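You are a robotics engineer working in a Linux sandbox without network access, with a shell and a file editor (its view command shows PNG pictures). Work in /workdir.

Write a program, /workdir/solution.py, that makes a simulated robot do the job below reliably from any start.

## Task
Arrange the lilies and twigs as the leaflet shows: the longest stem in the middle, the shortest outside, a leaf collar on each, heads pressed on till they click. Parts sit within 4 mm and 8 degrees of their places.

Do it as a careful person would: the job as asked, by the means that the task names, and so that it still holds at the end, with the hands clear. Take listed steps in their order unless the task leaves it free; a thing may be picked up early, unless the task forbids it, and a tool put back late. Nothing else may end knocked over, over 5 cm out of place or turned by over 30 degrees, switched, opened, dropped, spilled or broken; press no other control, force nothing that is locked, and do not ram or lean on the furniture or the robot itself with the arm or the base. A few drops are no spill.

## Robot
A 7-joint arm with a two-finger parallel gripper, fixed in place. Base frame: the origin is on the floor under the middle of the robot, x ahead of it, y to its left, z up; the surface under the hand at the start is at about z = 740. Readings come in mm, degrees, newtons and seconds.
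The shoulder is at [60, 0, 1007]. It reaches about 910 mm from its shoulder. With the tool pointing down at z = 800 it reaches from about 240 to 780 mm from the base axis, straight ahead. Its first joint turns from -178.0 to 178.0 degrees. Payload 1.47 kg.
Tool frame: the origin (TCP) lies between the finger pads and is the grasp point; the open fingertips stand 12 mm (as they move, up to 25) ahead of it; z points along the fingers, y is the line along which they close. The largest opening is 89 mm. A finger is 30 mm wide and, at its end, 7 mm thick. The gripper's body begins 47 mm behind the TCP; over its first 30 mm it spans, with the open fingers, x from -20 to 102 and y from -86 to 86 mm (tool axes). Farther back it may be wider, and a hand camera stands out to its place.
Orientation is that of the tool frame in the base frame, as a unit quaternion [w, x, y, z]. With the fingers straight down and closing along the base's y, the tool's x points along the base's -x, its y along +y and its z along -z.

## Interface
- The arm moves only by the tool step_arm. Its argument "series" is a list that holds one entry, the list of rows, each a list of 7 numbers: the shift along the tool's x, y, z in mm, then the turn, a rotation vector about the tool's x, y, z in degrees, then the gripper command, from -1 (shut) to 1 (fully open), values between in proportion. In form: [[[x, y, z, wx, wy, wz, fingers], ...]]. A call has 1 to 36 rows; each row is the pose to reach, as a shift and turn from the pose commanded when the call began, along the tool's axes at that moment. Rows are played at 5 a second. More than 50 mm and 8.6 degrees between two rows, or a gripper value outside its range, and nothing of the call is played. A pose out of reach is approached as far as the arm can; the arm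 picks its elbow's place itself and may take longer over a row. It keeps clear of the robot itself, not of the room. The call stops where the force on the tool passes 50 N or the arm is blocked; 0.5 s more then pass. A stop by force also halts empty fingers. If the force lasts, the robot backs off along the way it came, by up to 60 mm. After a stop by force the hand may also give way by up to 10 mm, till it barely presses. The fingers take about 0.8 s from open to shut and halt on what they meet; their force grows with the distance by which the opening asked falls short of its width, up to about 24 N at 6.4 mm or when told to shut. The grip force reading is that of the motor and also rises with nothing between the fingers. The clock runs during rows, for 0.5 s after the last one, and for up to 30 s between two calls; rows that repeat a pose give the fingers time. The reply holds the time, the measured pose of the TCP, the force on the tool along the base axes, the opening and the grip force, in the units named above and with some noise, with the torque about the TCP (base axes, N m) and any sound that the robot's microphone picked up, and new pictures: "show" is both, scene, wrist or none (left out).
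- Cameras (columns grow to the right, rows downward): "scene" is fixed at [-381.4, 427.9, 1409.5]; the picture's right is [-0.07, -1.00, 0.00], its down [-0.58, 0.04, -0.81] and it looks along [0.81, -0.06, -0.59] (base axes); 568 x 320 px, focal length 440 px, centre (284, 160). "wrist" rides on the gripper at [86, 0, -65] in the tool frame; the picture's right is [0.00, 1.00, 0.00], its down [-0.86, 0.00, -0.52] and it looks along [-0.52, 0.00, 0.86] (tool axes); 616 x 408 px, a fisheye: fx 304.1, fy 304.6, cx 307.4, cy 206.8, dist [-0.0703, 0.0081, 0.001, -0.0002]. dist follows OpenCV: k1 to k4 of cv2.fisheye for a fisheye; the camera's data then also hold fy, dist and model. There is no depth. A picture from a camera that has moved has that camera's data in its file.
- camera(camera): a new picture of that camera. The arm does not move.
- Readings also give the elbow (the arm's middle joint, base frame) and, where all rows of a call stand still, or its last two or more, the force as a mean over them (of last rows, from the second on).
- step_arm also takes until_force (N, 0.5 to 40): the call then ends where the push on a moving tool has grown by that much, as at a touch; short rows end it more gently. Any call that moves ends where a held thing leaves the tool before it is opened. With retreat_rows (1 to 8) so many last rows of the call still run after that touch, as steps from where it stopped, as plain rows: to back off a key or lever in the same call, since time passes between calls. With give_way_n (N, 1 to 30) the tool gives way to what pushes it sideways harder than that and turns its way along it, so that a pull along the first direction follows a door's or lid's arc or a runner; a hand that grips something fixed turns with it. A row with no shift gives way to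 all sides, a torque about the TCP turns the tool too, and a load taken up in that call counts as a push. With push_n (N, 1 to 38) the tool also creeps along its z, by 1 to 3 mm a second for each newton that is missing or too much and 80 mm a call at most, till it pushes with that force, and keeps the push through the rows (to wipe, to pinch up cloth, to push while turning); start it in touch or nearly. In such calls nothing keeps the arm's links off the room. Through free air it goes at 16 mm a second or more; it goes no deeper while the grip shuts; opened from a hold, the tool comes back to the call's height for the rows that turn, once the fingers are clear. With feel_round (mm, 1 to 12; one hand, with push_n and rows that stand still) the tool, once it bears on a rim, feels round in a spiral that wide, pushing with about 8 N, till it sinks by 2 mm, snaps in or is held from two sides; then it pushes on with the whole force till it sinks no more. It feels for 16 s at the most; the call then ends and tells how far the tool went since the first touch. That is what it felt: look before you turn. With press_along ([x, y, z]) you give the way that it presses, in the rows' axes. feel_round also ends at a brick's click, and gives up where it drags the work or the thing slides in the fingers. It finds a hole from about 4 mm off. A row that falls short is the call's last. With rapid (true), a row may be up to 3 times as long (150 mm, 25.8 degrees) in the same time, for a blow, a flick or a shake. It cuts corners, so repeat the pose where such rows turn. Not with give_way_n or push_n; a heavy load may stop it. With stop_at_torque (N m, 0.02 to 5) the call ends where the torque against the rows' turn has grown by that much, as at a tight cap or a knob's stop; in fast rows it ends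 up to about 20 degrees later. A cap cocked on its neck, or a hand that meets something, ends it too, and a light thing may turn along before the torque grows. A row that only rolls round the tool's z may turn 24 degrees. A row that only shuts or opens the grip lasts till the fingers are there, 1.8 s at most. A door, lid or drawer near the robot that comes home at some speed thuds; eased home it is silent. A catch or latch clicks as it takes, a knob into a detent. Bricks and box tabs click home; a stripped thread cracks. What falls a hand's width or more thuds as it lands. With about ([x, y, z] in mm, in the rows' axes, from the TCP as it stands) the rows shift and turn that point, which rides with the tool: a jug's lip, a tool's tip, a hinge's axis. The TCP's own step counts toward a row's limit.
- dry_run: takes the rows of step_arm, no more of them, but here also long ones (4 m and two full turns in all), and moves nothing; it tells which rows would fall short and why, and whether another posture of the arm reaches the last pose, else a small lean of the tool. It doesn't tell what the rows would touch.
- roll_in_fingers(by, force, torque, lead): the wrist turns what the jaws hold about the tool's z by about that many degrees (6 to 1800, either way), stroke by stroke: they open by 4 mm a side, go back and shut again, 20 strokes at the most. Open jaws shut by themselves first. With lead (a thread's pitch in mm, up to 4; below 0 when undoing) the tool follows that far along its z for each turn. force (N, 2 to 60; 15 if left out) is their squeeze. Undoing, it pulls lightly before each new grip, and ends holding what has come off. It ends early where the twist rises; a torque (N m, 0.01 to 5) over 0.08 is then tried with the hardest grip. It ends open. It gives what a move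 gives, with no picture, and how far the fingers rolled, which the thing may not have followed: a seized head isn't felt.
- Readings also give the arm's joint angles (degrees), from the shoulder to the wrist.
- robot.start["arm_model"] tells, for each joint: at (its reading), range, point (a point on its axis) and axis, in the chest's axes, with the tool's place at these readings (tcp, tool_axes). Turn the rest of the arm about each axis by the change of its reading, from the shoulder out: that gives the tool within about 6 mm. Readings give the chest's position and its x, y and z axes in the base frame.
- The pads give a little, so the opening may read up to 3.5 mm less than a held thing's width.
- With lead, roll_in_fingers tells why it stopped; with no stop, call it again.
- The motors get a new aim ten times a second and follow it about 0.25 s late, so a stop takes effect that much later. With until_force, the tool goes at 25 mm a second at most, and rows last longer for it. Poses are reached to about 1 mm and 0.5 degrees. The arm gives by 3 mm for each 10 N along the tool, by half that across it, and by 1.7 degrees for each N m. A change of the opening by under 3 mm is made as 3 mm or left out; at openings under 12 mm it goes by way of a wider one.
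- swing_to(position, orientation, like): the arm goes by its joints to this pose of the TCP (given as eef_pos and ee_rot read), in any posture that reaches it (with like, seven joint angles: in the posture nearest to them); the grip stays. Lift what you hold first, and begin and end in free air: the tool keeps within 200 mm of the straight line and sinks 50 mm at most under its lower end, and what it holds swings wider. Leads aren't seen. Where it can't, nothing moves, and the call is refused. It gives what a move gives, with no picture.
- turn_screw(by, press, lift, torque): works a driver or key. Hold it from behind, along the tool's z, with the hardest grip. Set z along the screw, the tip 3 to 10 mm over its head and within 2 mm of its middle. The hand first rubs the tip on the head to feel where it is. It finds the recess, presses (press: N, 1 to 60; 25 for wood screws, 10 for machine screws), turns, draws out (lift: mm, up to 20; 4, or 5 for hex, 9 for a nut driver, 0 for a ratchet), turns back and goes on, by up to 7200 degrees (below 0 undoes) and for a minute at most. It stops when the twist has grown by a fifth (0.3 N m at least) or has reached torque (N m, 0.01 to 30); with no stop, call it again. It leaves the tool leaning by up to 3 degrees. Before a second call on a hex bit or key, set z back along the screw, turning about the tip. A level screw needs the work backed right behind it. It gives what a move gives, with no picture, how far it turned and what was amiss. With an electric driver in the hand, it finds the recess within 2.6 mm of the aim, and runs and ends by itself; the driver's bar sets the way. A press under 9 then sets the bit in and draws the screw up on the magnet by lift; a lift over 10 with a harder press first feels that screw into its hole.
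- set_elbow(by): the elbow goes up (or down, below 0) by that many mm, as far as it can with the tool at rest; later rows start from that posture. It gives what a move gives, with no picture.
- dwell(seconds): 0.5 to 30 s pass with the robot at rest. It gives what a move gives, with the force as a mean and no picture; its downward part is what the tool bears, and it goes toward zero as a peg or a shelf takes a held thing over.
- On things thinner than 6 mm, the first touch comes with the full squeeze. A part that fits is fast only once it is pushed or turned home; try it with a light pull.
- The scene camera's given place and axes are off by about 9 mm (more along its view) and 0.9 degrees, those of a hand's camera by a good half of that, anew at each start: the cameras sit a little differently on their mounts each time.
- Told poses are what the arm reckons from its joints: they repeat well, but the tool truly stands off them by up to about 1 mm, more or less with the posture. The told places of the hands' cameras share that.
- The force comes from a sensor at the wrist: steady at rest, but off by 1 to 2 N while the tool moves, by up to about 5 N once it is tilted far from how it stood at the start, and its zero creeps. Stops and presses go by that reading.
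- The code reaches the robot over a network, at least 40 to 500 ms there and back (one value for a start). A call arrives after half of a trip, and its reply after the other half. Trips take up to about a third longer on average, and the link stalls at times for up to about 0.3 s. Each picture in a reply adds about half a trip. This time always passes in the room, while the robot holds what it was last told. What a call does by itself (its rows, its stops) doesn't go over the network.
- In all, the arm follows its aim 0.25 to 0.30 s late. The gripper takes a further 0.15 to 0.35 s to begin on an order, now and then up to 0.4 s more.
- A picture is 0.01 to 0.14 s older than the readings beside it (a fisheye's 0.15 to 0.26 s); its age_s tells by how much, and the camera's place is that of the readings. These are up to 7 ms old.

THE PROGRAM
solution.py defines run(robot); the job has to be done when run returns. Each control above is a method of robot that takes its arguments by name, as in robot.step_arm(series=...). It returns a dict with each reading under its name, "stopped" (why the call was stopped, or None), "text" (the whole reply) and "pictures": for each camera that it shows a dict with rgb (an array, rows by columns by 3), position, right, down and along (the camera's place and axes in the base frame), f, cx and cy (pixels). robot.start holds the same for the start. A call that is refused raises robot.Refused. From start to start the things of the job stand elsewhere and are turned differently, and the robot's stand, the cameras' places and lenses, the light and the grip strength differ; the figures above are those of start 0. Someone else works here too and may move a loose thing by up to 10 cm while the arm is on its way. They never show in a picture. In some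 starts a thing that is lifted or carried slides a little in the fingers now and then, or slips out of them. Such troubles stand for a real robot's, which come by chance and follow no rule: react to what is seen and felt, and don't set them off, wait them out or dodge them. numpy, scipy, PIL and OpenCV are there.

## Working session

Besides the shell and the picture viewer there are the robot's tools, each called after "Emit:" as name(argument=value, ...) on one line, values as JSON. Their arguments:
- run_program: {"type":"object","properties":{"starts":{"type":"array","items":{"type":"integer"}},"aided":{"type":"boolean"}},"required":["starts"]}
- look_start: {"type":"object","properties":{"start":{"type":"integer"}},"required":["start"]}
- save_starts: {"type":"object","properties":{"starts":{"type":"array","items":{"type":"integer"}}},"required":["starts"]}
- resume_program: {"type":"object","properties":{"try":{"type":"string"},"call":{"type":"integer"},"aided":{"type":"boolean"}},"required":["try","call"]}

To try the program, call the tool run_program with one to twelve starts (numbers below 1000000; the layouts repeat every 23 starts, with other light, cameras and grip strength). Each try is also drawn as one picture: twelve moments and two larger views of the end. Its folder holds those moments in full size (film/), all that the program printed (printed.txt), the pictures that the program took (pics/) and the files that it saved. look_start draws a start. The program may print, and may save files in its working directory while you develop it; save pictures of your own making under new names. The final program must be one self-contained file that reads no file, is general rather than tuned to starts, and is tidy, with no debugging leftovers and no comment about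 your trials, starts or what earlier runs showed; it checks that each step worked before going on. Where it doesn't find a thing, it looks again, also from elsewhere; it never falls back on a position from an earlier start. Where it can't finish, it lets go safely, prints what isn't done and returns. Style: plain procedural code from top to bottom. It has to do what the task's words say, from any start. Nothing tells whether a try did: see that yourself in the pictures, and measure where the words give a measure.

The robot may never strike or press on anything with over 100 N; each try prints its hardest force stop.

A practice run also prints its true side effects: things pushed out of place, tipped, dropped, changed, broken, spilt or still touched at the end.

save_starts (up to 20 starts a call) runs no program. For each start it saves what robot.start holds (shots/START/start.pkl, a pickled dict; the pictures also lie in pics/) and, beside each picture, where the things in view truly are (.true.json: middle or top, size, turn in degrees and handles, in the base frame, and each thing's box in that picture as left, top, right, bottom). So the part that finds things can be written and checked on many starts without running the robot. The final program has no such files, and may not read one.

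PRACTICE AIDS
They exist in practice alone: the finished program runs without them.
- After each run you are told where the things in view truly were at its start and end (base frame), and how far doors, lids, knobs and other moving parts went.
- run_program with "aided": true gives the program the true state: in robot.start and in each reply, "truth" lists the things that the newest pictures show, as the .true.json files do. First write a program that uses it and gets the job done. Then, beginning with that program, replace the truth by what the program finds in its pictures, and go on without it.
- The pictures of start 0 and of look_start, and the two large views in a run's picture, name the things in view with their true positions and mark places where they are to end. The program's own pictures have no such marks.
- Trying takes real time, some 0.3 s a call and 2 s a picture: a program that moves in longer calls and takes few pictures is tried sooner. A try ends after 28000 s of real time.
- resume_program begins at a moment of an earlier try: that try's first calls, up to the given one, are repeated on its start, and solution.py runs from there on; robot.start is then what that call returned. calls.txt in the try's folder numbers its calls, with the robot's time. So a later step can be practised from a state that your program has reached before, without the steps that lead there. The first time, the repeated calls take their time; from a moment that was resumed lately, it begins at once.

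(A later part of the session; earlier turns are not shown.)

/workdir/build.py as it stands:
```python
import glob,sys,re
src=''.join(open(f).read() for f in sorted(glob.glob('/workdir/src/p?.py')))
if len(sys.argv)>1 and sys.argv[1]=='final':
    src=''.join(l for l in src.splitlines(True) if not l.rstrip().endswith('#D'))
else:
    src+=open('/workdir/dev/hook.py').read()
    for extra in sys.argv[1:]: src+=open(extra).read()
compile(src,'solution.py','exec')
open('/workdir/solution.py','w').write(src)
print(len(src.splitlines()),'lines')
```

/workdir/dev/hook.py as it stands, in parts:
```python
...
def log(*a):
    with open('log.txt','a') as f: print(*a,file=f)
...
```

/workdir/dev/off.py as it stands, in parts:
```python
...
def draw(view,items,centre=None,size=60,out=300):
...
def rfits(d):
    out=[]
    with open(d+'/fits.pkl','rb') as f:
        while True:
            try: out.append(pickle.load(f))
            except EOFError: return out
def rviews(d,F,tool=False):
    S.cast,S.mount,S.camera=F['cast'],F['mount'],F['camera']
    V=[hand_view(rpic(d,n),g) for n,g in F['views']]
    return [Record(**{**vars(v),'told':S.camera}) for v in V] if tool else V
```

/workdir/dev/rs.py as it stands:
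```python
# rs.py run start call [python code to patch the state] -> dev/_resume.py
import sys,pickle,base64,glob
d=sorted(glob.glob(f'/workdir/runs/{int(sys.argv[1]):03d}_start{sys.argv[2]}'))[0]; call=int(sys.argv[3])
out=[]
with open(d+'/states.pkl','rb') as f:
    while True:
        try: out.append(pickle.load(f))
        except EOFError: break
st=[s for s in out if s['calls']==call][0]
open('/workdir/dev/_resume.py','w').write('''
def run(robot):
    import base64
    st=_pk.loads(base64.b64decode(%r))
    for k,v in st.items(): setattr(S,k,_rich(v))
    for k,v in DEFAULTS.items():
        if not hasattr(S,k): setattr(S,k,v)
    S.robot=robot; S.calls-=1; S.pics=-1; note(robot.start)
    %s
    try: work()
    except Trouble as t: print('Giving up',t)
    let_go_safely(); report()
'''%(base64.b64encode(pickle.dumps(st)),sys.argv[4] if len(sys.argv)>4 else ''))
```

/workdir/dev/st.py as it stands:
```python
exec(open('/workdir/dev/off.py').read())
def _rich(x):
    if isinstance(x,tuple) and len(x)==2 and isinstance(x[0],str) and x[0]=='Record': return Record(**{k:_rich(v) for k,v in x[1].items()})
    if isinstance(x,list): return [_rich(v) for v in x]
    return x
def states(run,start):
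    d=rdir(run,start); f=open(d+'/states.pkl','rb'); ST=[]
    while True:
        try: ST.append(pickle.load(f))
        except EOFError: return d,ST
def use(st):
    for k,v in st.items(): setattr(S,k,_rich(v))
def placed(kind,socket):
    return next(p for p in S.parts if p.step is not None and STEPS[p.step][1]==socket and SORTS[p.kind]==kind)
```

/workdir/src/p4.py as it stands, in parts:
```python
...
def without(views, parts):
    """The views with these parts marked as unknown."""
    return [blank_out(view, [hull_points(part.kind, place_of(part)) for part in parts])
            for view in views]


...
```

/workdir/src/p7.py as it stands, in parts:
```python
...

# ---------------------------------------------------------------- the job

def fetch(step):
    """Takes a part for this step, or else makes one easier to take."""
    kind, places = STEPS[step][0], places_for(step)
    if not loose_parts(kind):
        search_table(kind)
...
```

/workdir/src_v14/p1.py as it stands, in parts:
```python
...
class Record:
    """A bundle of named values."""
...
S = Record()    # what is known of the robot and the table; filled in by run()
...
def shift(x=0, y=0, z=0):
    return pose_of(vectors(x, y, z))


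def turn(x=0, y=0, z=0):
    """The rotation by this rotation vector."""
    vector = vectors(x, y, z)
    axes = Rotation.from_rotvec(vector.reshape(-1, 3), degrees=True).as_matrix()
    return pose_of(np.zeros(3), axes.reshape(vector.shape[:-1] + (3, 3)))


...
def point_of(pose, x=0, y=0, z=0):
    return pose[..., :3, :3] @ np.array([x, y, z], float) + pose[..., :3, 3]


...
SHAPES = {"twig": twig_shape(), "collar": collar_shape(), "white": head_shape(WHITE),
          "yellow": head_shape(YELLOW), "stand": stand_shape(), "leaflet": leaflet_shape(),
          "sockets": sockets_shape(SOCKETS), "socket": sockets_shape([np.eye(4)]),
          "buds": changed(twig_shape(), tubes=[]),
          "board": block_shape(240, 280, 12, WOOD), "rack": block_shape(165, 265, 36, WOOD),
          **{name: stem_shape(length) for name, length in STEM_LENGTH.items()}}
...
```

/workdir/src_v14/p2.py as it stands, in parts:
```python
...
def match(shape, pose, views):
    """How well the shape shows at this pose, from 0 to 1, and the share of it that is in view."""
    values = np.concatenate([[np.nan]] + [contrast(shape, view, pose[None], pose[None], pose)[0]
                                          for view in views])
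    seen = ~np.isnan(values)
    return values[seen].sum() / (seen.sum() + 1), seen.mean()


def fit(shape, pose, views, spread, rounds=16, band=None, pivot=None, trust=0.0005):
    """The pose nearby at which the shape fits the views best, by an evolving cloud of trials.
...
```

View /workdir/v/sf.png

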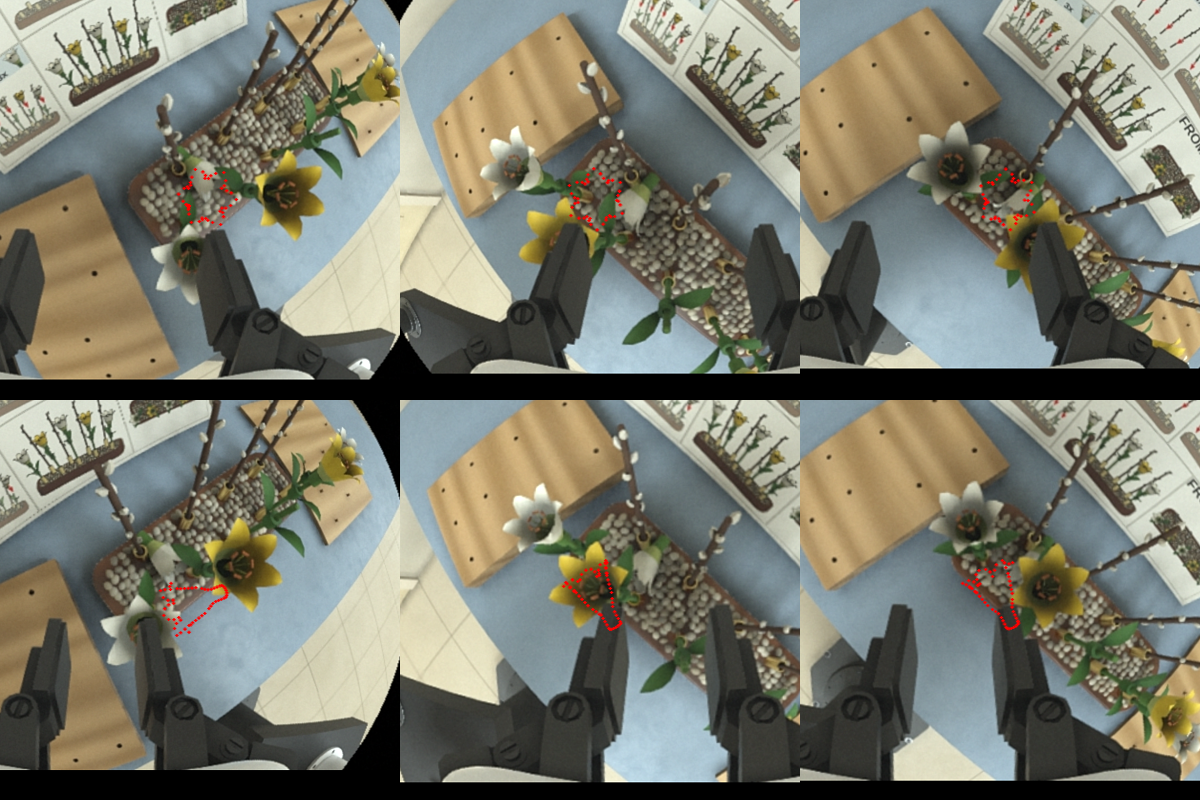

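```bash
cd /workdir; sed -n '/^def can_rest/,/^def lose/p' src/p4.py | grep -v '#D'; sed -n '/^def match/,/^def /p' src/p2.py | grep -v '#D'; grep -n "def head_shape" -A22 src/p1.py
```

```text
def can_rest(kind, pose):
    """Whether a part could rest like this: in a hole of the rack, or on something but not in it."""
    if shape_at(kind, pose) is not SHAPES[kind]:
        offsets = (S.fixtures["rack"] @ S.holes - pose)[:, :2, 3]
        return len(S.holes) < len(SOCKETS) or norm(offsets, axis=1).min() < 9
    balls = moved_balls(pose, SHAPES[kind].balls)
    height = (balls[:, 2] - balls[:, 3] - support_height(balls[:, :3])).min()
    return -8 < height < (100 if over_fixture("stand", balls[:, :3], 30).any() else 20)


def settled(kind, pose):
    """A lying rod or head as it would rest on what is under it; a head rests on two petals."""
    shape = SHAPES[kind]
    if kind in HEADS:
        pose = pose @ turn(z=bearing(pose[2, :3]) % 60 - 30)
    balls = moved_balls(pose, shape.balls)
    along = shape.balls[:, 2] - shape.middle
    axis = point_of(pose, z=shape.middle)[2] + along * pose[2, 2]
    needed = support_height(balls[:, :3]) + balls[:, 3] + axis - balls[:, 2]
    slopes = np.linspace(-0.4, 0.4, 161)
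    heights = (needed - np.outer(slopes, along)).max(1)
    x, y, _ = middle = point_of(pose, z=shape.middle)
    tip = np.degrees(np.arcsin(slopes[heights.argmin()]) - np.arcsin(pose[2, 2]))
    return (shift(x, y, heights.min()) @ turn(*(tip * unit(np.cross(pose[:3, 2], UP))))
            @ pose_of(-middle) @ pose)


def refit_lying(kind, pose, views):
    """Fits a lying rod or head again from how it would rest, if the views agree with that."""
    shape, rest = SHAPES[kind], settled(kind, pose)
    if kind in HEADS:
        rest, slack = fit(shape, rest, views, (1.5, 1.5, 1, 2, 2, 4), 12), 0.015
    elif apart(pose @ shift(z=shape.middle), rest @ shift(z=shape.middle))[0] < 4:
        level = shift(z=shape.middle) @ turn(z=bearing(rest[2, :3]))
        rest, slack = fit(shape, rest, views, (0, 1.5, 1.5, 1.5, 0, 0), 8, pivot=level), 0.06
    else:
        return pose
    return rest if match(shape, rest, views)[0] > match(shape, pose, views)[0] - slack else pose


def twig_guesses(pose, views):
    """The likeliest poses of a twig that lies along the line of this pose.

    It looks much the same when it is shifted by a bud or two, or turned end for end."""
    shape, offsets, guesses = SHAPES["twig"], np.arange(-60, 61, 2), []
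    for flip in (0, 180):
        poses = (pose @ shift(z=shape.middle + offsets) @ turn(x=flip)
                 @ turn(z=np.arange(0, 360, 20))[:, None] @ shift(z=-shape.middle))
        scores = np.array([sum(np.nansum(contrast(shape, view, row, row, row[30]) - 0.25, 1)
                               for view in views) for row in poses])
        for _ in range(2):
            spin, k = np.unravel_index(scores.argmax(), scores.shape)
            guesses.append(poses[spin, k])
            scores[:, abs(offsets - offsets[k]) < 10] = -np.inf
    return guesses


def refit(kind, pose, views, spread=3.0, lean=6.0):
    """The pose of a part that is roughly known, and how well it matches there."""
    shape, slide, lying, rough = shape_at(kind, pose), 1, abs(pose[2, 2]) < 0.4, spread > 1.5
    if kind in RODS and pose[2, 2] > cos(8) and over_fixture("rack", pose[None, :3, 3])[0]:
        x, y, _ = point_of(pose, z=shape.middle + 15)
        pose = shift(x, y, S.table + HEIGHTS["rack"] - RACK_DEPTH) @ turn(z=bearing(pose[:3, 0]))
        slide, lean = 0, 0.6
    elif kind in RODS:
        lean /= 3
    if rough:
        spreads = (spread, spread, spread * slide, lean, lean, 0 if kind in RODS else 12)
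        pose = fit(shape, pose, views, spreads, 7, band=3)
        spread, lean = 1.5, lean / 2 if slide else lean
    spreads = (spread, spread, spread * slide, lean, lean, 0 if kind in STEM_LENGTH else 8)
    guesses, results = [pose], []
    if kind == "twig" and lying and rough:
        guesses = twig_guesses(pose, views)
    elif kind == "twig" and not lying:
        spins = pose @ turn(z=np.arange(0, 360, 15))
        guesses = [max(spins, key=lambda trial: match(shape, trial, views)[0])]
    for pose in guesses:
        pose = fit(shape, pose, views, spreads, 12, trust=0.0005 if slide else 0.003)
        if lying and kind != "collar":
            pose = refit_lying(kind, pose, views)
        results.append((pose, match(shape, pose, views)[0]))
    return max(results, key=lambda result: result[1])


def resting_axes(kind, stance):
    """The ways in which a part may be turned where it rests."""
    if stance == "standing":
        return turn(z=np.arange(0, 180, 15) if kind == "collar" else [0])
    if stance == "leaning":
        yaw, tilt = combinations(np.arange(0, 360, 10), [12, 20, 28, 38, 50, 62])
        return turn(z=yaw) @ turn(y=tilt)
    if kind in RODS:
        yaw, tilt = combinations(np.arange(0, 360, 5), [78, 90, 102])
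        return turn(z=yaw) @ turn(y=tilt)
    if kind == "collar":
        yaw, roll, tilt = combinations(np.arange(0, 360, 20), [-18, 0, 18], [85, 172])
        return turn(z=yaw) @ turn(y=roll) @ turn(x=tilt)
    yaw, tilt = combinations(np.arange(0, 360, 15), [60, 76])
    axes = np.vstack([turn(z=yaw) @ turn(y=tilt), turn(x=[0, 180])])
    return np.vstack([axes, axes @ turn(z=30)])


def identify(kind, stance, colour, spot, views):
    """A part of this kind, in the pose that best explains this colour at this spot."""
    shape, steps = shape_at(kind, resting_axes(kind, stance)[0]), np.arange(-2, 3)
    if kind in RODS:
        along = {"standing": [RACK_DEPTH + 35], "leaning": np.arange(10, 50, 5),
                 "lying": np.arange(0, 2 * shape.middle, 5)}[stance]
        offsets = shift(*combinations([-2, 0, 2], [-2, 0, 2], along))
    elif colour == GREEN:
        offsets = shift(*combinations(2.5 * steps, 2.5 * steps, 8 + 2.5 * steps))
    else:
        offsets = shift(*combinations(4 * steps, 4 * steps, 44 + 4 * steps))
    trials = []
    for rest in pose_of(spot) @ resting_axes(kind, stance):
        poses = rest @ inv(offsets)
        about = poses[len(poses) // 2]
        score = sum(np.nansum(contrast(shape, view, poses, poses, about, 2.5) - 0.25, 1)
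                    for view in views[:4])
        trials.append((score.max(), poses[score.argmax()]))
    trials.sort(key=lambda trial: -trial[0])
    pose, score = max((refit(kind, pose, views) for _, pose in trials[:2]), key=lambda r: r[1])
    return Record(kind=kind, pose=pose, step=None, failures=0, tried=[],
                  score=min(score, credit(kind, pose, views)))


def credit(kind, pose, views):
    """The most that a match at this pose may count: nothing if the part could not lie like this
    or is mostly out of view, and little for a lying twig that shows no buds."""
    shape = shape_at(kind, pose)
    if not can_rest(kind, pose) or match(shape, pose, views)[1] < 0.25:
        return 0
    score, seen = match(SHAPES["buds"], pose, views) if shape is SHAPES["twig"] else (1, 1)
    return 1.5 * score * (seen > 0.3)


def loose_parts(kind):
    return [part for part in S.parts if part.step is None and part.kind == kind]


def lose(part):
def match(shape, pose, views):
    """How well the shape shows at this pose, from 0 to 1, and the share of it that is in view."""
    values = np.concatenate([[np.nan]] + [contrast(shape, view, pose[None], pose[None], pose)[0]
                                          for view in views])
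    seen = ~np.isnan(values)
    return values[seen].sum() / (seen.sum() + 1), seen.mean()


def fit(shape, pose, views, spread, rounds=16, band=None, pivot=None, trust=0.0005):
225:def head_shape(colour):
226-    petal = [(17, 51, 7.8), (19, 56, 8), (22.5, 60, 5.8), (27.4, 61.3, 0)]
227-    edge, out, rib, strips = blade(petal, np.arange(0, 360, 60))
228-    tubes = [(np.eye(4), 0, 6.75, 18, 6.75, GREEN, (0,)),
229-             (np.eye(4), 18, 7.4, 30.6, 13.4, PLANT, ()),
230-             (np.eye(4), 30.6, 13.4, 50, 17.9, colour, ())]
231-    fill = np.vstack([edge, rib])
232-    return Record(tubes=tubes, rims=[(edge, out, colour)],
233-                  patches=patches_of(tubes, strips, colour),
234-                  balls=np.vstack([balls_along([(5, 6.75), (17, 6.75), (31, 12.5), (46, 16.5)]),
235-                                   np.column_stack([fill, np.full(len(fill), 1.5)])]),
236-                  middle=30, band=2)
237-
238-
239-def block_shape(length, width, height, colour, corner=0):
240-    """A block on the table, known by its upright sides."""
241-    x, y = np.linspace(-1, 1, 14) * (length / 2 - corner - 4), np.linspace(-1, 1, 10) * (
242-        width / 2 - corner - 4)
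243-    edge = np.vstack([vectors(x, width / 2, 0), vectors(x, -width / 2, 0),
244-                      vectors(length / 2, y, 0), vectors(-length / 2, y, 0)])
245-    out = np.repeat([[0, 1, 0], [0, -1, 0], [1, 0, 0], [-1, 0, 0]], [14, 14, 10, 10], axis=0)
246-    return Record(tubes=[], rims=[], sides=(edge, out, colour),
247-                  size=np.array([length, width, height]), middle=0, band=7)
```

```bash
cd /workdir; sed -n '1,/^def match/p' src/p2.py | grep -v '#D' | head -150; sed -n 1,40p dev/off.py
```

```text
# ---------------------------------------------------------------- pictures

def chroma(rgb):
    """Log ratios of red and of blue to green, and the brightness."""
    light = cv2.GaussianBlur(rgb.astype(np.float32), (0, 0), 0.6) + 5
    red, green, blue = np.moveaxis(np.log(light), -1, 0)
    return red - green, blue - green, light.mean(-1)


def colour_cast(pictures):
    """How the camera tints white, judged by the blue table top, the bluest large thing in view."""
    u, v, light = np.hstack([np.array(chroma(picture["rgb"]))[:, :250:3, 60:-60:3].reshape(3, -1)
                             for picture in pictures])
    u, v = u[light > 50], v[light > 50]
    top = v - u > np.percentile(v - u, 75)
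    return np.median(u[top]) + 0.12, np.median(v[top]) - 0.13


def matte(rgb, core):
    """A map of pure pixels, widened by the share that the mixed pixels round them have of it."""
    weight = cv2.GaussianBlur(core ** 2, (0, 0), 1.3)[..., None] + 1e-4
    pure = cv2.GaussianBlur(rgb * core[..., None] ** 2, (0, 0), 1.3) / weight
    near = cv2.dilate(core, cv2.getStructuringElement(cv2.MORPH_ELLIPSE, (5, 5)))
    off = norm(rgb - pure, axis=-1) * (near > 0.05)
    mixed = off / (cv2.dilate(off, np.ones((5, 5))) + 1)
    return np.maximum(core, ramp(near, 0.2, 0.7) * ramp(mixed, 0.8, 0.1))


def colour_maps(rgb, cast):
    """For each colour class, how much each pixel belongs to it, from 0 to 255."""
    u, v, light = chroma(rgb)
    u, v, rgb = u - cast[0], v - cast[1], rgb.astype(np.float32)
    warm = u - v
    around = cv2.morphologyEx(light, cv2.MORPH_CLOSE, np.ones((27, 27)))
    maps = np.empty((10,) + u.shape, np.float32)
    maps[TABLE] = ramp(-warm, 0.05, 0.15) * ramp(u, -0.3, -0.23)
    maps[THING] = 1 - maps[TABLE]
    near_green = cv2.dilate(ramp(np.minimum(-u, -v), 0.03, 0.14), np.ones((5, 5)))
    maps[GREEN] = ramp(-1.5 * u - v, 0.12, 0.5) * near_green
    maps[PLANT] = matte(rgb, ramp(np.minimum(0.07 - u, -0.16 - v), 0, 0.12))
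    maps[WHITE] = (ramp(warm, -0.19, -0.08) * ramp(warm, 0.32, 0.17) * ramp(v, -0.3, -0.18)
                   * ramp(light / np.median(light), 0.35, 0.55))
    maps[YELLOW] = matte(rgb, ramp(-v, 0.45, 0.65) * ramp(u, -0.15, 0))
    maps[BRASS] = ramp(-v, 0.22, 0.45) * ramp(u, -0.08, 0.04)
    maps[WOOD] = ramp(warm, 0.04, 0.22) * ramp(v, -0.65, -0.5) * ramp(u, -0.05, 0.03)
    maps[BARK] = ramp(light / around, 0.85, 0.55) * ramp(u, -0.08, 0.04)
    maps[LIGHT] = ramp(light / np.median(light), 0.3, 1.6)
    return np.round(255 * maps).astype(np.uint8)


def to_pixels(lens, points):
    """Pixel columns and rows of points given in the camera's frame."""
    x, y, z = np.moveaxis(np.asarray(points, np.float32), -1, 0)
    r = np.hypot(x, y) + 1e-6
    angle = np.minimum(np.arctan2(r, z), 1.5)
    k, a2 = [float(c) for c in lens["dist"]], angle * angle
    scale = angle * (1 + a2 * (k[0] + a2 * (k[1] + a2 * (k[2] + a2 * k[3])))) / r
    return (float(lens["f"]) * x * scale + float(lens["cx"]),
            float(lens["fy"]) * y * scale + float(lens["cy"]))


def to_rays(lens, pixels):
    """Directions of the fisheye's pixels in the camera's frame."""
    flat = (pixels - [lens["cx"], lens["cy"]]) / [lens["f"], lens["fy"]]
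    bent = angle = norm(flat, axis=1)
    for _ in range(10):
        angle = bent / np.polyval([*lens["dist"][::-1], 1], angle * angle)
    return np.column_stack([unit(flat) * np.sin(angle)[:, None], np.cos(angle)])


def told_eye(picture):
    axes = np.column_stack([picture["right"], picture["down"], picture["along"]])
    return pose_of(picture["position"], Rotation.from_matrix(axes).as_matrix())


def eye_of(view):
    return view.told @ S.mount


def blank_out(view, hulls):
    """The view with the convex hulls of these point sets (base frame) marked as unknown."""
    mask = np.zeros(view.known.shape, np.uint8)
    for points in hulls:
        pixels = np.stack(to_pixels(view.lens, apply(inv(eye_of(view)), points)), -1)
        cv2.fillConvexPoly(mask, cv2.convexHull(np.round(pixels).astype(np.int32)), 1)
    hidden = cv2.dilate(mask, np.ones((5, 5))) > 0
    return changed(view, known=np.where(hidden, np.float32(np.nan), view.known))


def hand_view(picture, gap):
    """A picture of the hand's camera as colour maps.

    known is 1 where they tell of the room, and NaN at the picture's rim and on the hand itself."""
    maps = colour_maps(picture["rgb"], S.cast)
    known = np.ones(maps.shape[1:], np.float32)
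    row, column = np.indices(known.shape)
    known[np.hypot(column - picture["cx"], row - picture["cy"]) > 0.48 * known.shape[1]] = np.nan
    known[[0, -1]] = known[:, [0, -1]] = np.nan
    view = Record(lens=picture, told=told_eye(picture), maps=maps, known=known)
    view.tool = view.told @ inv(S.camera)
    low, high = hand_boxes(gap)
    return blank_out(view, [apply(view.tool, box_points(a, b))
                            for a, b in zip(low[:-CAMERA_BOXES], high[:-CAMERA_BOXES])])


def pixel_values(image, column, row):
    return np.vstack([cv2.remap(image, column[k:k + 30000], row[k:k + 30000], cv2.INTER_LINEAR,
                                borderMode=cv2.BORDER_REPLICATE)
                      for k in range(0, len(row), 30000)])


def sample(view, points, colours):
    """How much the view shows these colours at points (m, n, 3) of the camera's frame."""
    height, width = view.known.shape
    column, row = to_pixels(view.lens, points)
    values = pixel_values(view.maps.reshape(-1, width), column, row + height * np.float32(colours))
    return values * pixel_values(view.known, column, row) / 255


def seen_colour(views, points, colours, unseen=0.0):
    """The mean over the views, nearer ones counting more, at points (m, n, 3) of the base frame."""
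    total = weight = 0
    for view in views:
        local = apply(inv(eye_of(view)).astype(np.float32), points.astype(np.float32))
        value = sample(view, local, colours)
        near = np.where(np.isnan(value), 0, (400 / norm(local, axis=-1)) ** 3)
        total, weight = total + near * np.nan_to_num(value), weight + near
    return (total + 0.02 * unseen) / (weight + 0.02)


def calibrate(pictures):
    """How the hand's camera truly sits, from features that several of its pictures share."""
    sift, matcher = cv2.SIFT_create(contrastThreshold=0.02), cv2.BFMatcher()
    features = []
    for picture in pictures:
        keys, codes = sift.detectAndCompute(cv2.cvtColor(picture["rgb"], cv2.COLOR_RGB2GRAY), None)
        features.append((np.array([key.pt for key in keys]) - 0.25, codes))
    told, matches = np.array([told_eye(picture) for picture in pictures]), []
    for i, j in zip(*np.triu_indices(len(pictures), 1)):
        for best, second in matcher.knnMatch(features[i][1], features[j][1], k=2):
            a, b = features[i][0][best.queryIdx], features[j][0][best.trainIdx]
            if best.distance < 0.7 * second.distance and norm(a - b) > 5:
                matches.append((i, j, *a, *b))
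    matches = np.array(matches)
    first, second = matches[:, :2].astype(int).T
    rays = to_rays(pictures[0], matches[:, 2:4]), to_rays(pictures[0], matches[:, 4:])

    def misses(error):
import sys,time,importlib; sys.path[:0]=['/workdir/dev','/workdir']
import glob,pickle
from cam import survey,load
from mont import mont
for f in sorted(glob.glob('/workdir/src/p?.py')): exec(compile(open(f).read(),f,'exec'))
np.set_printoptions(precision=2, suppress=True, linewidth=170)
import os; DEBUG=os.environ.get("D")
def log(*a):
    if DEBUG: print(*a)
def log_grasps(*a): pass
S.load=None; S.floor=740
def rpose(r):
    w,x,y,z=r['ee_rot']; return pose_of(r['eef_pos'],Rotation.from_quat([x,y,z,w]).as_matrix())
def setup(shots,cal=True):
    shots=[r for r in shots if 'wrist' in r['pictures']]
    pics=[r['pictures']['wrist'] for r in shots]
    S.camera=inv(rpose(shots[0]))@told_eye(pics[0]); S.cast=colour_cast(pics)
    S.mount=calibrate(pics) if cal is True else shift(*cal[:3])@turn(*cal[3:])
    return [hand_view(p,r['finger_gap']) for p,r in zip(pics,shots)]
def vec6(T): return np.r_[T[:3,3],rotation_vector(T)]
def draw(view,items,centre=None,size=60,out=300):
    c=centre if centre is not None else point_of(items[0][1],z=SHAPES[items[0][0]].middle)
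    E=inv(eye_of(view)); l=apply(E,[c]); u,v=[float(a[0]) for a in to_pixels(view.lens,l)]; h=size*304/norm(l); k=out/(2*h)
    M=np.array([[k,0,-(u-h)*k],[0,k,-(v-h)*k]])
    im=cv2.warpAffine(np.ascontiguousarray(view.lens['rgb'][...,::-1]),M,(out,out),flags=cv2.INTER_CUBIC)
    im=np.clip(im*1.25,0,255).astype(np.uint8)
    for kind,pose in items:
        a,b,col,_=outline(shape_at(kind,pose) if pose[2,3]>700 else SHAPES[kind],inv(E@pose)[:3,3]); p=apply(E@pose,(a+b)[:len(a)//2]/2)
        for x,y in zip(*to_pixels(view.lens,p)): cv2.circle(im,(int(round((x-u+h)*k*16)),int(round((y-v+h)*k*16))),16,(0,0,255),-1,cv2.LINE_AA,4)
    return im
def maps_im(view):
    m=view.maps/255.; col=np.array([[120,60,20],[0,200,0],[0,55,130],[255,255,255],[0,230,255],[0,0,0],[30,70,110],[255,0,255],[0,0,0],[0,0,0]])
    im=np.clip(np.einsum('kij,kc->ijc',m,col),0,255).astype(np.uint8); im[np.isnan(view.known)]=(0,0,90); return im
import json
def rdir(run,start=None):
    return sorted(glob.glob(f'/workdir/runs/{run:03d}_start{"*" if start is None else start}'))[0]
def rpic(d,n):
    n=rnums(d)[n]
    p=json.load(open(f'{d}/pics/{n:03d}_wrist.json')); p['rgb']=cv2.imread(f'{d}/pics/{n:03d}_wrist.png')[...,::-1].copy(); return p
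def rnums(d): return sorted(int(os.path.basename(f).split('_')[0]) for f in glob.glob(d+'/pics/*_wrist.json'))
```

```bash
cd /workdir; sed -i 's/^MOST_TURNS = 5 .*/&\nPATIENCE = 4500    # seconds after which the job is given up/' src/p7.py; python - <<'E'
s=open('/workdir/src/p7.py').read()
s=s.replace("PATIENCE = 4500    # seconds after which the job is given up\n","")
s=s.replace("# ---------------------------------------------------------------- the job\n\n","# ---------------------------------------------------------------- the job\n\nPATIENCE = 4500    # seconds after which the job is given up\n\n\n")
open('/workdir/src/p7.py','w').write(s)
E
python build.py; sed -n '/^SEARCHES/,/^def missing/p;/^def find_parts/,/^def [a-z_]*(.*):$/p;/^def unconfused/,/^$/p;/^def without/,/^$/p' src/p4.py | grep -v '#D' | head -120; sed -n '/^def contrast/,/^def match/p' src/p2.py; sed -n 40,60p dev/off.py; cat dev/sf.py | head -20
```

```text
2922 lines
def without(views, parts):
    """The views with these parts marked as unknown."""
    return [blank_out(view, [hull_points(part.kind, place_of(part)) for part in parts])
            for view in views]

def unconfused(views, part):
    """The views with what of other parts hides this one, or has its colour, marked as unknown."""
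    colours, middle = {colour for _, colour in pieces_of(part.kind, np.eye(4))}, middle_of(part)
    pieces = [piece for other in all_but(part) for piece in pieces_of(other.kind, place_of(other))]

SEARCHES = [(("twig",), "standing", BARK, (12, 25, 35, 52, 68), 1.5),
            (tuple(STEM_LENGTH), "standing", GREEN, (12, 25, 35, 45, 58), 1.5),
            (("yellow",), "lying", YELLOW, (18, 30, 46), 10),
            (("white",), "lying", WHITE, (18, 30, 46), 10),
            (("collar",), "standing", GREEN, (8,), 3),
            (("white",), "lying", GREEN, (8,), 3),
            (("collar",), "lying", GREEN, (8,), 3),
            (("collar",), "lying", GREEN, (21,), 3),
            (("twig",), "lying", BARK, (5,), 1.5),
            (tuple(STEM_LENGTH), "lying", GREEN, (4,), 1.5),
            (("twig",), "leaning", BARK, (14,), 1.5),
            (tuple(STEM_LENGTH), "leaning", GREEN, (14,), 1.5)]


def blobs(views, grid, wanted, colour, rises, size):
    """How much a blob of this colour and size stands out over each cell, and at what height."""
    shown = np.zeros(grid.shape[:2] + (len(rises),), np.float32)
    cells = cv2.dilate(wanted.astype(np.uint8), np.ones((25, 25))) > 0
    shown[cells] = seen_colour(views, grid[cells][:, None] + np.outer(rises, UP), colour)
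    if colour in (WHITE, YELLOW):
        shown = cv2.morphologyEx(shown, cv2.MORPH_CLOSE, np.ones((7, 7)))
    near, around = [cv2.GaussianBlur(shown, (0, 0), blur + size / 3) for blur in (0, 8)]
    shown = (near - around).reshape(grid.shape[:2] + (-1,)) * wanted[..., None]
    if colour in (WHITE, YELLOW):
        return shown.max(-1), np.array(rises)[shown.argmax(-1)]
    return shown.mean(-1), np.full(wanted.shape, rises[len(rises) // 2])


def streaks(shown):
    """What of a map lies on straight lines."""
    cells = apply(turn(z=np.arange(0, 180, 12))[:, None], level_grid((0, 0), 8, 1, 0))
    along, across = cells[..., 0], cells[..., 1]
    kernels = ramp(abs(across), 1, 0) * (abs(along) < 8)
    return np.max([cv2.filter2D(shown, -1, kernel / kernel.sum()) for kernel in kernels], 0)


def find_parts(views, centre, radius):
def find_parts(views, centre, radius):
    """Searches the views round this place for all parts whose whereabouts are not known."""
    """Searches the views round this place for all parts whose whereabouts are not known."""
    grid = level_grid(centre, radius + 40, 3, 0)
    grid = level_grid(centre, radius + 40, 3, 0)
    grid[..., 2] = support_height(grid)
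    grid[..., 2] = support_height(grid)
    wanted = (depth_in(S.outline, grid) > -10) & (norm((grid - centre)[..., :2], axis=-1) < radius)
    wanted = (depth_in(S.outline, grid) > -10) & (norm((grid - centre)[..., :2], axis=-1) < radius)
    wanted &= ~over_fixture("leaflet", grid) & (norm(grid[..., :2], axis=-1) < 980)
    wanted &= ~over_fixture("leaflet", grid) & (norm(grid[..., :2], axis=-1) < 980)
    views, doubtful = without(views, S.parts), []
    views, doubtful = without(views, S.parts), []
    for kinds, stance, colour, rises, size in SEARCHES:
    for kinds, stance, colour, rises, size in SEARCHES:
        racked, lying_rod = (kinds[0] in RODS and stance == way for way in ("standing", "lying"))
        racked, lying_rod = (kinds[0] in RODS and stance == way for way in ("standing", "lying"))
        cells = wanted & over_fixture("rack", grid) if racked else wanted
        cells = wanted & over_fixture("rack", grid) if racked else wanted
        if not any(map(missing, kinds)) or not cells.any():
        if not any(map(missing, kinds)) or not cells.any():
            continue
            continue
        shown, height = blobs(views, grid, cells, colour, rises, size)
        shown, height = blobs(views, grid, cells, colour, rises, size)
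        shown, failures = np.minimum(shown, 1.3 * streaks(shown)) if lying_rod else shown, 0
        shown, failures = np.minimum(shown, 1.3 * streaks(shown)) if lying_rod else shown, 0
        while any(map(missing, kinds)) and shown.max() > 0.25 and failures < 6 + 3 * lying_rod:
        while any(map(missing, kinds)) and shown.max() > 0.25 and failures < 6 + 3 * lying_rod:
            cell = np.unravel_index(shown.argmax(), shown.shape)
            cell = np.unravel_index(shown.argmax(), shown.shape)
            spot = grid[cell] + height[cell] * UP
            spot = grid[cell] + height[cell] * UP
            shown[norm(grid - grid[cell], axis=-1) < 10 + 2 * size] = 0
            shown[norm(grid - grid[cell], axis=-1) < 10 + 2 * size] = 0
            near = best_views(views, spot, 5)
            near = best_views(views, spot, 5)
            if not near or seen_colour(views, spot + size * np.eye(3)[None], colour).max() < 0.3:
            if not near or seen_colour(views, spot + size * np.eye(3)[None], colour).max() < 0.3:
                continue
                continue
            part = max((identify(kind, stance, colour, spot, near)
            part = max((identify(kind, stance, colour, spot, near)
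                        for kind in filter(missing, kinds)), key=lambda part: part.score)
                        for kind in filter(missing, kinds)), key=lambda part: part.score)
            if part.score > SURE_MATCH[part.kind]:
            if part.score > SURE_MATCH[part.kind]:
                S.parts.append(part)
                S.parts.append(part)
                views = without(views, [part])
                views = without(views, [part])
                continue
                continue
            doubtful.append(part)
            doubtful.append(part)
            failures += 1 if part.score < GOOD_MATCH[part.kind] else 0.5
            failures += 1 if part.score < GOOD_MATCH[part.kind] else 0.5
            if lying_rod and part.score < POOR_MATCH:
            if lying_rod and part.score < POOR_MATCH:
                covered = cKDTree(hull_points(part.kind, part.pose)[:, :2])
                covered = cKDTree(hull_points(part.kind, part.pose)[:, :2])
                shown[covered.query(grid[..., :2])[0] < 5] = 0
                shown[covered.query(grid[..., :2])[0] < 5] = 0
    for part in sorted(doubtful, key=lambda part: -part.score):
    for part in sorted(doubtful, key=lambda part: -part.score):
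        near = best_views(views, middle_of(part), 5)
        near = best_views(views, middle_of(part), 5)
        score, seen = match(shape_at(part.kind, part.pose), part.pose, near)
        score, seen = match(shape_at(part.kind, part.pose), part.pose, near)
        if missing(part.kind) and min(score, part.score) > FAIR_MATCH and seen > 0.3:
        if missing(part.kind) and min(score, part.score) > FAIR_MATCH and seen > 0.3:
            S.parts.append(part)
            S.parts.append(part)
def contrast(shape, view, poses, unspun, about, band=None):
    """For each pose, how well the outline parts the colours, pair by pair; NaN where unseen."""
    to_eye = inv(eye_of(view))
    inner, outer, colours, on_body = outline(shape, inv(to_eye @ about)[:3, 3], band)
    result = np.empty((len(poses), len(colours)), np.float32)
    for chosen, frames in ((on_body, unspun), (~on_body, poses)):
        if chosen.any():
            frames = (to_eye @ frames).astype(np.float32)
            a, b = [sample(view, apply(frames, p[chosen].astype(np.float32)), colours[chosen])
                    for p in (inner, outer)]
            result[:, chosen] = a - 0.85 * b
    return result


def match(shape, pose, views):
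def rnums(d): return sorted(int(os.path.basename(f).split('_')[0]) for f in glob.glob(d+'/pics/*_wrist.json'))
def rfits(d):
    out=[]
    with open(d+'/fits.pkl','rb') as f:
        while True:
            try: out.append(pickle.load(f))
            except EOFError: return out
def rviews(d,F,tool=False):
    S.cast,S.mount,S.camera=F['cast'],F['mount'],F['camera']
    V=[hand_view(rpic(d,n),g) for n,g in F['views']]
    return [Record(**{**vars(v),'told':S.camera}) for v in V] if tool else V
# sf.py run start call:tag ... -> v/sf.png
exec(open('/workdir/dev/off.py').read())
d=rdir(int(sys.argv[1]),sys.argv[2]); FS=rfits(d); ims=[]
for a in sys.argv[3:]:
    c,tag,*rest=a.split(':'); F=[f for f in FS if f['call']==int(c) and f['tag'].startswith(tag)][0]
    V=rviews(d,F,tag=='load'); size=float(rest[0]) if rest else 60
    kind=F['kind']
    for v in V[-int(rest[1]) if len(rest)>1 else -3:]:
        if kind=='socket': ims.append(draw(v,[('stand',F['fixtures']['stand'])],point_of(F['after'],z=27),size,400))
        else: ims.append(draw(v,[(kind,F['after'])],None,size,400))
while len(ims)%3 and len(ims)>3: ims.append(ims[0]*0)
cv2.imwrite('/workdir/v/sf.png',np.vstack([np.hstack(ims[i:i+3]) for i in range(0,len(ims),3)]))
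```

```bash
cd /workdir; python dev/rs.py 46 236 455 && python build.py dev/_resume.py; cat > dev/t52.py <<'E'
exec(open('/workdir/dev/st.py').read())
d,ST=states(46,236); FS=rfits(d)
st=[s for s in ST if any(p[1]['kind']=='white' and p[1]['step'] is None for p in s['parts'])]
Fs=[f for f in FS if f['tag'] in('anew','part') and f['kind']=='white' and f['call']>600]
print([(f['call'],f['tag'],len(f['views'])) for f in Fs])
def state_at(call):
    calls=[int(l.split('call ')[1].split()[0]) for l in open(d+'/log.txt') if l.startswith('=== step')]
    return ST[max(k for k,c in enumerate(calls) if c<=call)]
H=SHAPES['white']
stub=Record(**{**vars(H),'tubes':H.tubes[:2],'rims':[]})
true=None
for F in Fs[:14]:
    use(state_at(F['call'])); S.parts=[p for p in S.parts if p.step is not None]
    V=rviews(d,F); W=without(V,S.parts)
    if true is None:
        best=[]
        for yaw in range(0,360,30):
            p=shift(393,459,791)@turn(z=yaw)@turn(y=80)@shift(z=-30)
            p=fit(H,p,V,(3,3,3,10,10,20),10,band=3); best.append((match(H,p,V)[0],p))
        true=max(best,key=lambda b:b[0])[1]; print('true',point_of(true,z=30).round(),true[:3,2])
        cv2.imwrite('/workdir/v/a.png',np.hstack([draw(v,[('white',true)],None,70,400) for v in V[-3:]]))
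    t=fit(H,true,V,(1.5,1.5,1.5,3,3,8),8)
    print(F['call'],F['tag'],'true raw %.2f/%.2f'%match(H,t,V),'blank %.2f/%.2f'%match(H,t,W),'stub %.2f/%.2f'%match(stub,t,W),'| got',point_of(F['after'],z=30).round(),'raw %.2f/%.2f'%match(H,F['after'],V),'blank %.2f/%.2f'%match(H,F['after'],W),'stub %.2f/%.2f'%match(stub,F['after'],W))
E
python dev/t52.py 2>&1 | tail -22 | cut -c1-400; grep -n "_MATCH.* = " src/p*.py | head; sed -n '/^def hull_points/,/^$/p;/^def pieces_of/,/^def /p' src/*.py | head -40
```

```text
2934 lines
[(630, 'part', 4), (630, 'anew', 4), (724, 'part', 4), (724, 'anew', 4), (879, 'part', 4), (909, 'part', 4), (919, 'part', 4), (930, 'part', 4), (940, 'part', 4), (950, 'part', 4), (1171, 'part', 4), (1466, 'part', 4), (1668, 'part', 4), (1893, 'part', 4), (2112, 'part', 4), (2112, 'anew', 4), (2122, 'part', 2), (2136, 'part', 4), (2136, 'anew', 4), (2146, 'part', 4), (2951, 'part', 4), (3166, 'pa
true [395. 461. 787.] [-0.6  -0.8   0.09]
630 part true raw 0.40/0.99 blank 0.65/0.40 stub 0.84/0.47 | got [368. 479. 793.] raw 0.07/1.00 blank 0.12/0.59 stub -0.00/0.50
630 anew true raw 0.40/0.99 blank 0.65/0.40 stub 0.84/0.47 | got [360. 455. 816.] raw 0.14/1.00 blank 0.40/0.30 stub 0.00/0.00
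724 part true raw 0.30/1.00 blank 0.54/0.27 stub 0.75/0.35 | got [358. 460. 824.] raw 0.16/1.00 blank 0.19/0.25 stub 0.00/0.00
724 anew true raw 0.30/1.00 blank 0.54/0.27 stub 0.75/0.35 | got [349. 415. 827.] raw 0.15/0.78 blank 0.35/0.31 stub 0.00/0.14
879 part true raw 0.34/1.00 blank 0.55/0.49 stub 0.82/0.70 | got [416. 387. 789.] raw 0.16/1.00 blank 0.18/0.69 stub 0.00/0.50
909 part true raw 0.28/0.61 blank 0.73/0.13 stub 0.86/0.29 | got [531. 276. 802.] raw 0.25/1.00 blank 0.32/0.28 stub 0.00/0.00
919 part true raw 0.43/1.00 blank 0.45/0.66 stub 0.79/0.49 | got [379. 466. 819.] raw 0.16/0.99 blank 0.23/0.55 stub 0.03/0.38
930 part true raw 0.35/0.54 blank 0.39/0.23 stub 0.66/0.17 | got [547. 302. 785.] raw 0.16/0.97 blank 0.12/0.36 stub 0.00/0.46
940 part true raw 0.45/0.96 blank 0.57/0.56 stub 0.83/0.83 | got [438. 354. 787.] raw 0.22/1.00 blank 0.29/0.66 stub 0.00/0.45
950 part true raw 0.42/0.99 blank 0.63/0.50 stub 0.86/0.71 | got [395. 462. 795.] raw 0.39/0.99 blank 0.63/0.50 stub 0.88/0.73
1171 part true raw 0.40/1.00 blank 0.64/0.41 stub 0.87/0.60 | got [395. 461. 792.] raw 0.40/1.00 blank 0.66/0.41 stub 0.88/0.60
1466 part true raw 0.40/0.99 blank 0.65/0.44 stub 0.87/0.66 | got [395. 461. 792.] raw 0.40/0.99 blank 0.69/0.44 stub 0.87/0.67
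1668 part true raw 0.39/1.00 blank 0.64/0.46 stub 0.85/0.67 | got [395. 461. 793.] raw 0.40/1.00 blank 0.65/0.48 stub 0.87/0.68
1893 part true raw 0.40/0.99 blank 0.66/0.49 stub 0.87/0.71 | got [395. 461. 793.] raw 0.41/0.99 blank 0.65/0.51 stub 0.88/0.71
src/p4.py:5:GOOD_MATCH = {"collar": 0.52, **dict.fromkeys(HEADS, 0.42), **dict.fromkeys(RODS, 0.38)}
src/p4.py:6:SURE_MATCH = {**GOOD_MATCH, "collar": 0.7, "twig": 0.48, **dict.fromkeys(STEM_LENGTH, 0.56)}
src/p4.py:7:FAIR_MATCH, POOR_MATCH = 0.32, 0.19
def hull_points(kind, pose):
    balls = SHAPES[kind].balls
    return apply(pose, (balls[:, None, :3] + balls[:, None, 3:] * np.vstack(
        [np.eye(3), -np.eye(3)])).reshape(-1, 3))

def pieces_of(kind, pose):
    """Convex point sets that together cover a part closely, each with its colour."""
    if kind in RODS:
        return [(hull_points(kind, pose), BARK if kind == "twig" else GREEN)]
    return [(apply(pose, patch), GREEN if colour == PLANT else colour)
            for patch, colour in SHAPES[kind].patches]


def unconfused(views, part):
```

Emit:
resume_program(try="046_start236", call=455)

```text
start 236: the program ran to its end; ended at 1644 s after 148 calls; force stops 0; side effects: none; picture: runs/047_start236/film.png
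truly, at the start (base frame, mm): wooden flower stand middle [445.0, 390.0, 773.0], turned -41.0 degrees; short green stem middle [86.0, 549.0, 796.0], turned -54.0 degrees; green leaf collar middle [308.0, 327.0, 755.0], turned 114.0 degrees; medium green stem middle [134.0, 585.0, 808.0], turned -54.0 degrees; green leaf collar middle [537.0, 181.0, 767.0], turned -148.0 degrees; long green stem middle [169.0, 536.0, 821.0], turned -54.0 degrees; green leaf collar middle [562.0, 425.0, 755.0], turned 143.0 degrees; medium green stem middle [157.0, 453.0, 808.0], turned -54.0 degrees; green leaf collar middle [414.0, 143.0, 755.0], turned 2.0 degrees; short green stem middle [121.0, 501.0, 796.0], turned -54.0 degrees; green leaf collar middle [802.0, 278.0, 755.0], turned -151.0 degrees; brown willow twig middle [205.0, 616.0, 852.0], turned -54.0 degrees; brown willow twig middle [259.0, 544.0, 852.0], turned -54.0 degrees; brown willow twig middle [269.0, 663.0, 852.0], turned -54.0 degrees; brown willow twig middle [323.0, 591.0, 852.0], turned -54.0 degrees; white lily head middle [579.0, 81.0, 767.0], turned 44.0 degrees
truly, at the end (base frame, mm): wooden flower stand middle [445.0, 390.0, 773.0], turned -41.0 degrees; green leaf collar middle [374.0, 424.0, 866.0], turned -106.0 degrees; medium green stem middle [485.0, 326.0, 840.0], turned -79.0 degrees; green leaf collar middle [431.0, 373.0, 891.0], turned -141.0 degrees; long green stem middle [431.0, 374.0, 853.0], turned -79.0 degrees; green leaf collar middle [324.0, 467.0, 840.0], turned 12.0 degrees; medium green stem middle [377.0, 421.0, 840.0], turned -79.0 degrees; green leaf collar middle [538.0, 280.0, 840.0], turned -98.0 degrees; green leaf collar middle [487.0, 324.0, 866.0], turned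 -156.0 degrees; brown willow twig middle [446.0, 450.0, 883.0], turned 2.0 degrees; brown willow twig middle [505.0, 397.0, 883.0], turned -30.0 degrees; brown willow twig middle [562.0, 346.0, 882.0], turned 16.0 degrees; brown willow twig middle [386.0, 500.0, 882.0], turned -38.0 degrees; white lily head middle [546.0, 272.0, 895.0], turned -158.0 degrees; yellow lily head middle [492.0, 319.0, 921.0], turned -162.0 degrees; white lily head middle [315.0, 475.0, 895.0], turned -160.0 degrees
All twigs, stems, collars and heads are in place.
```

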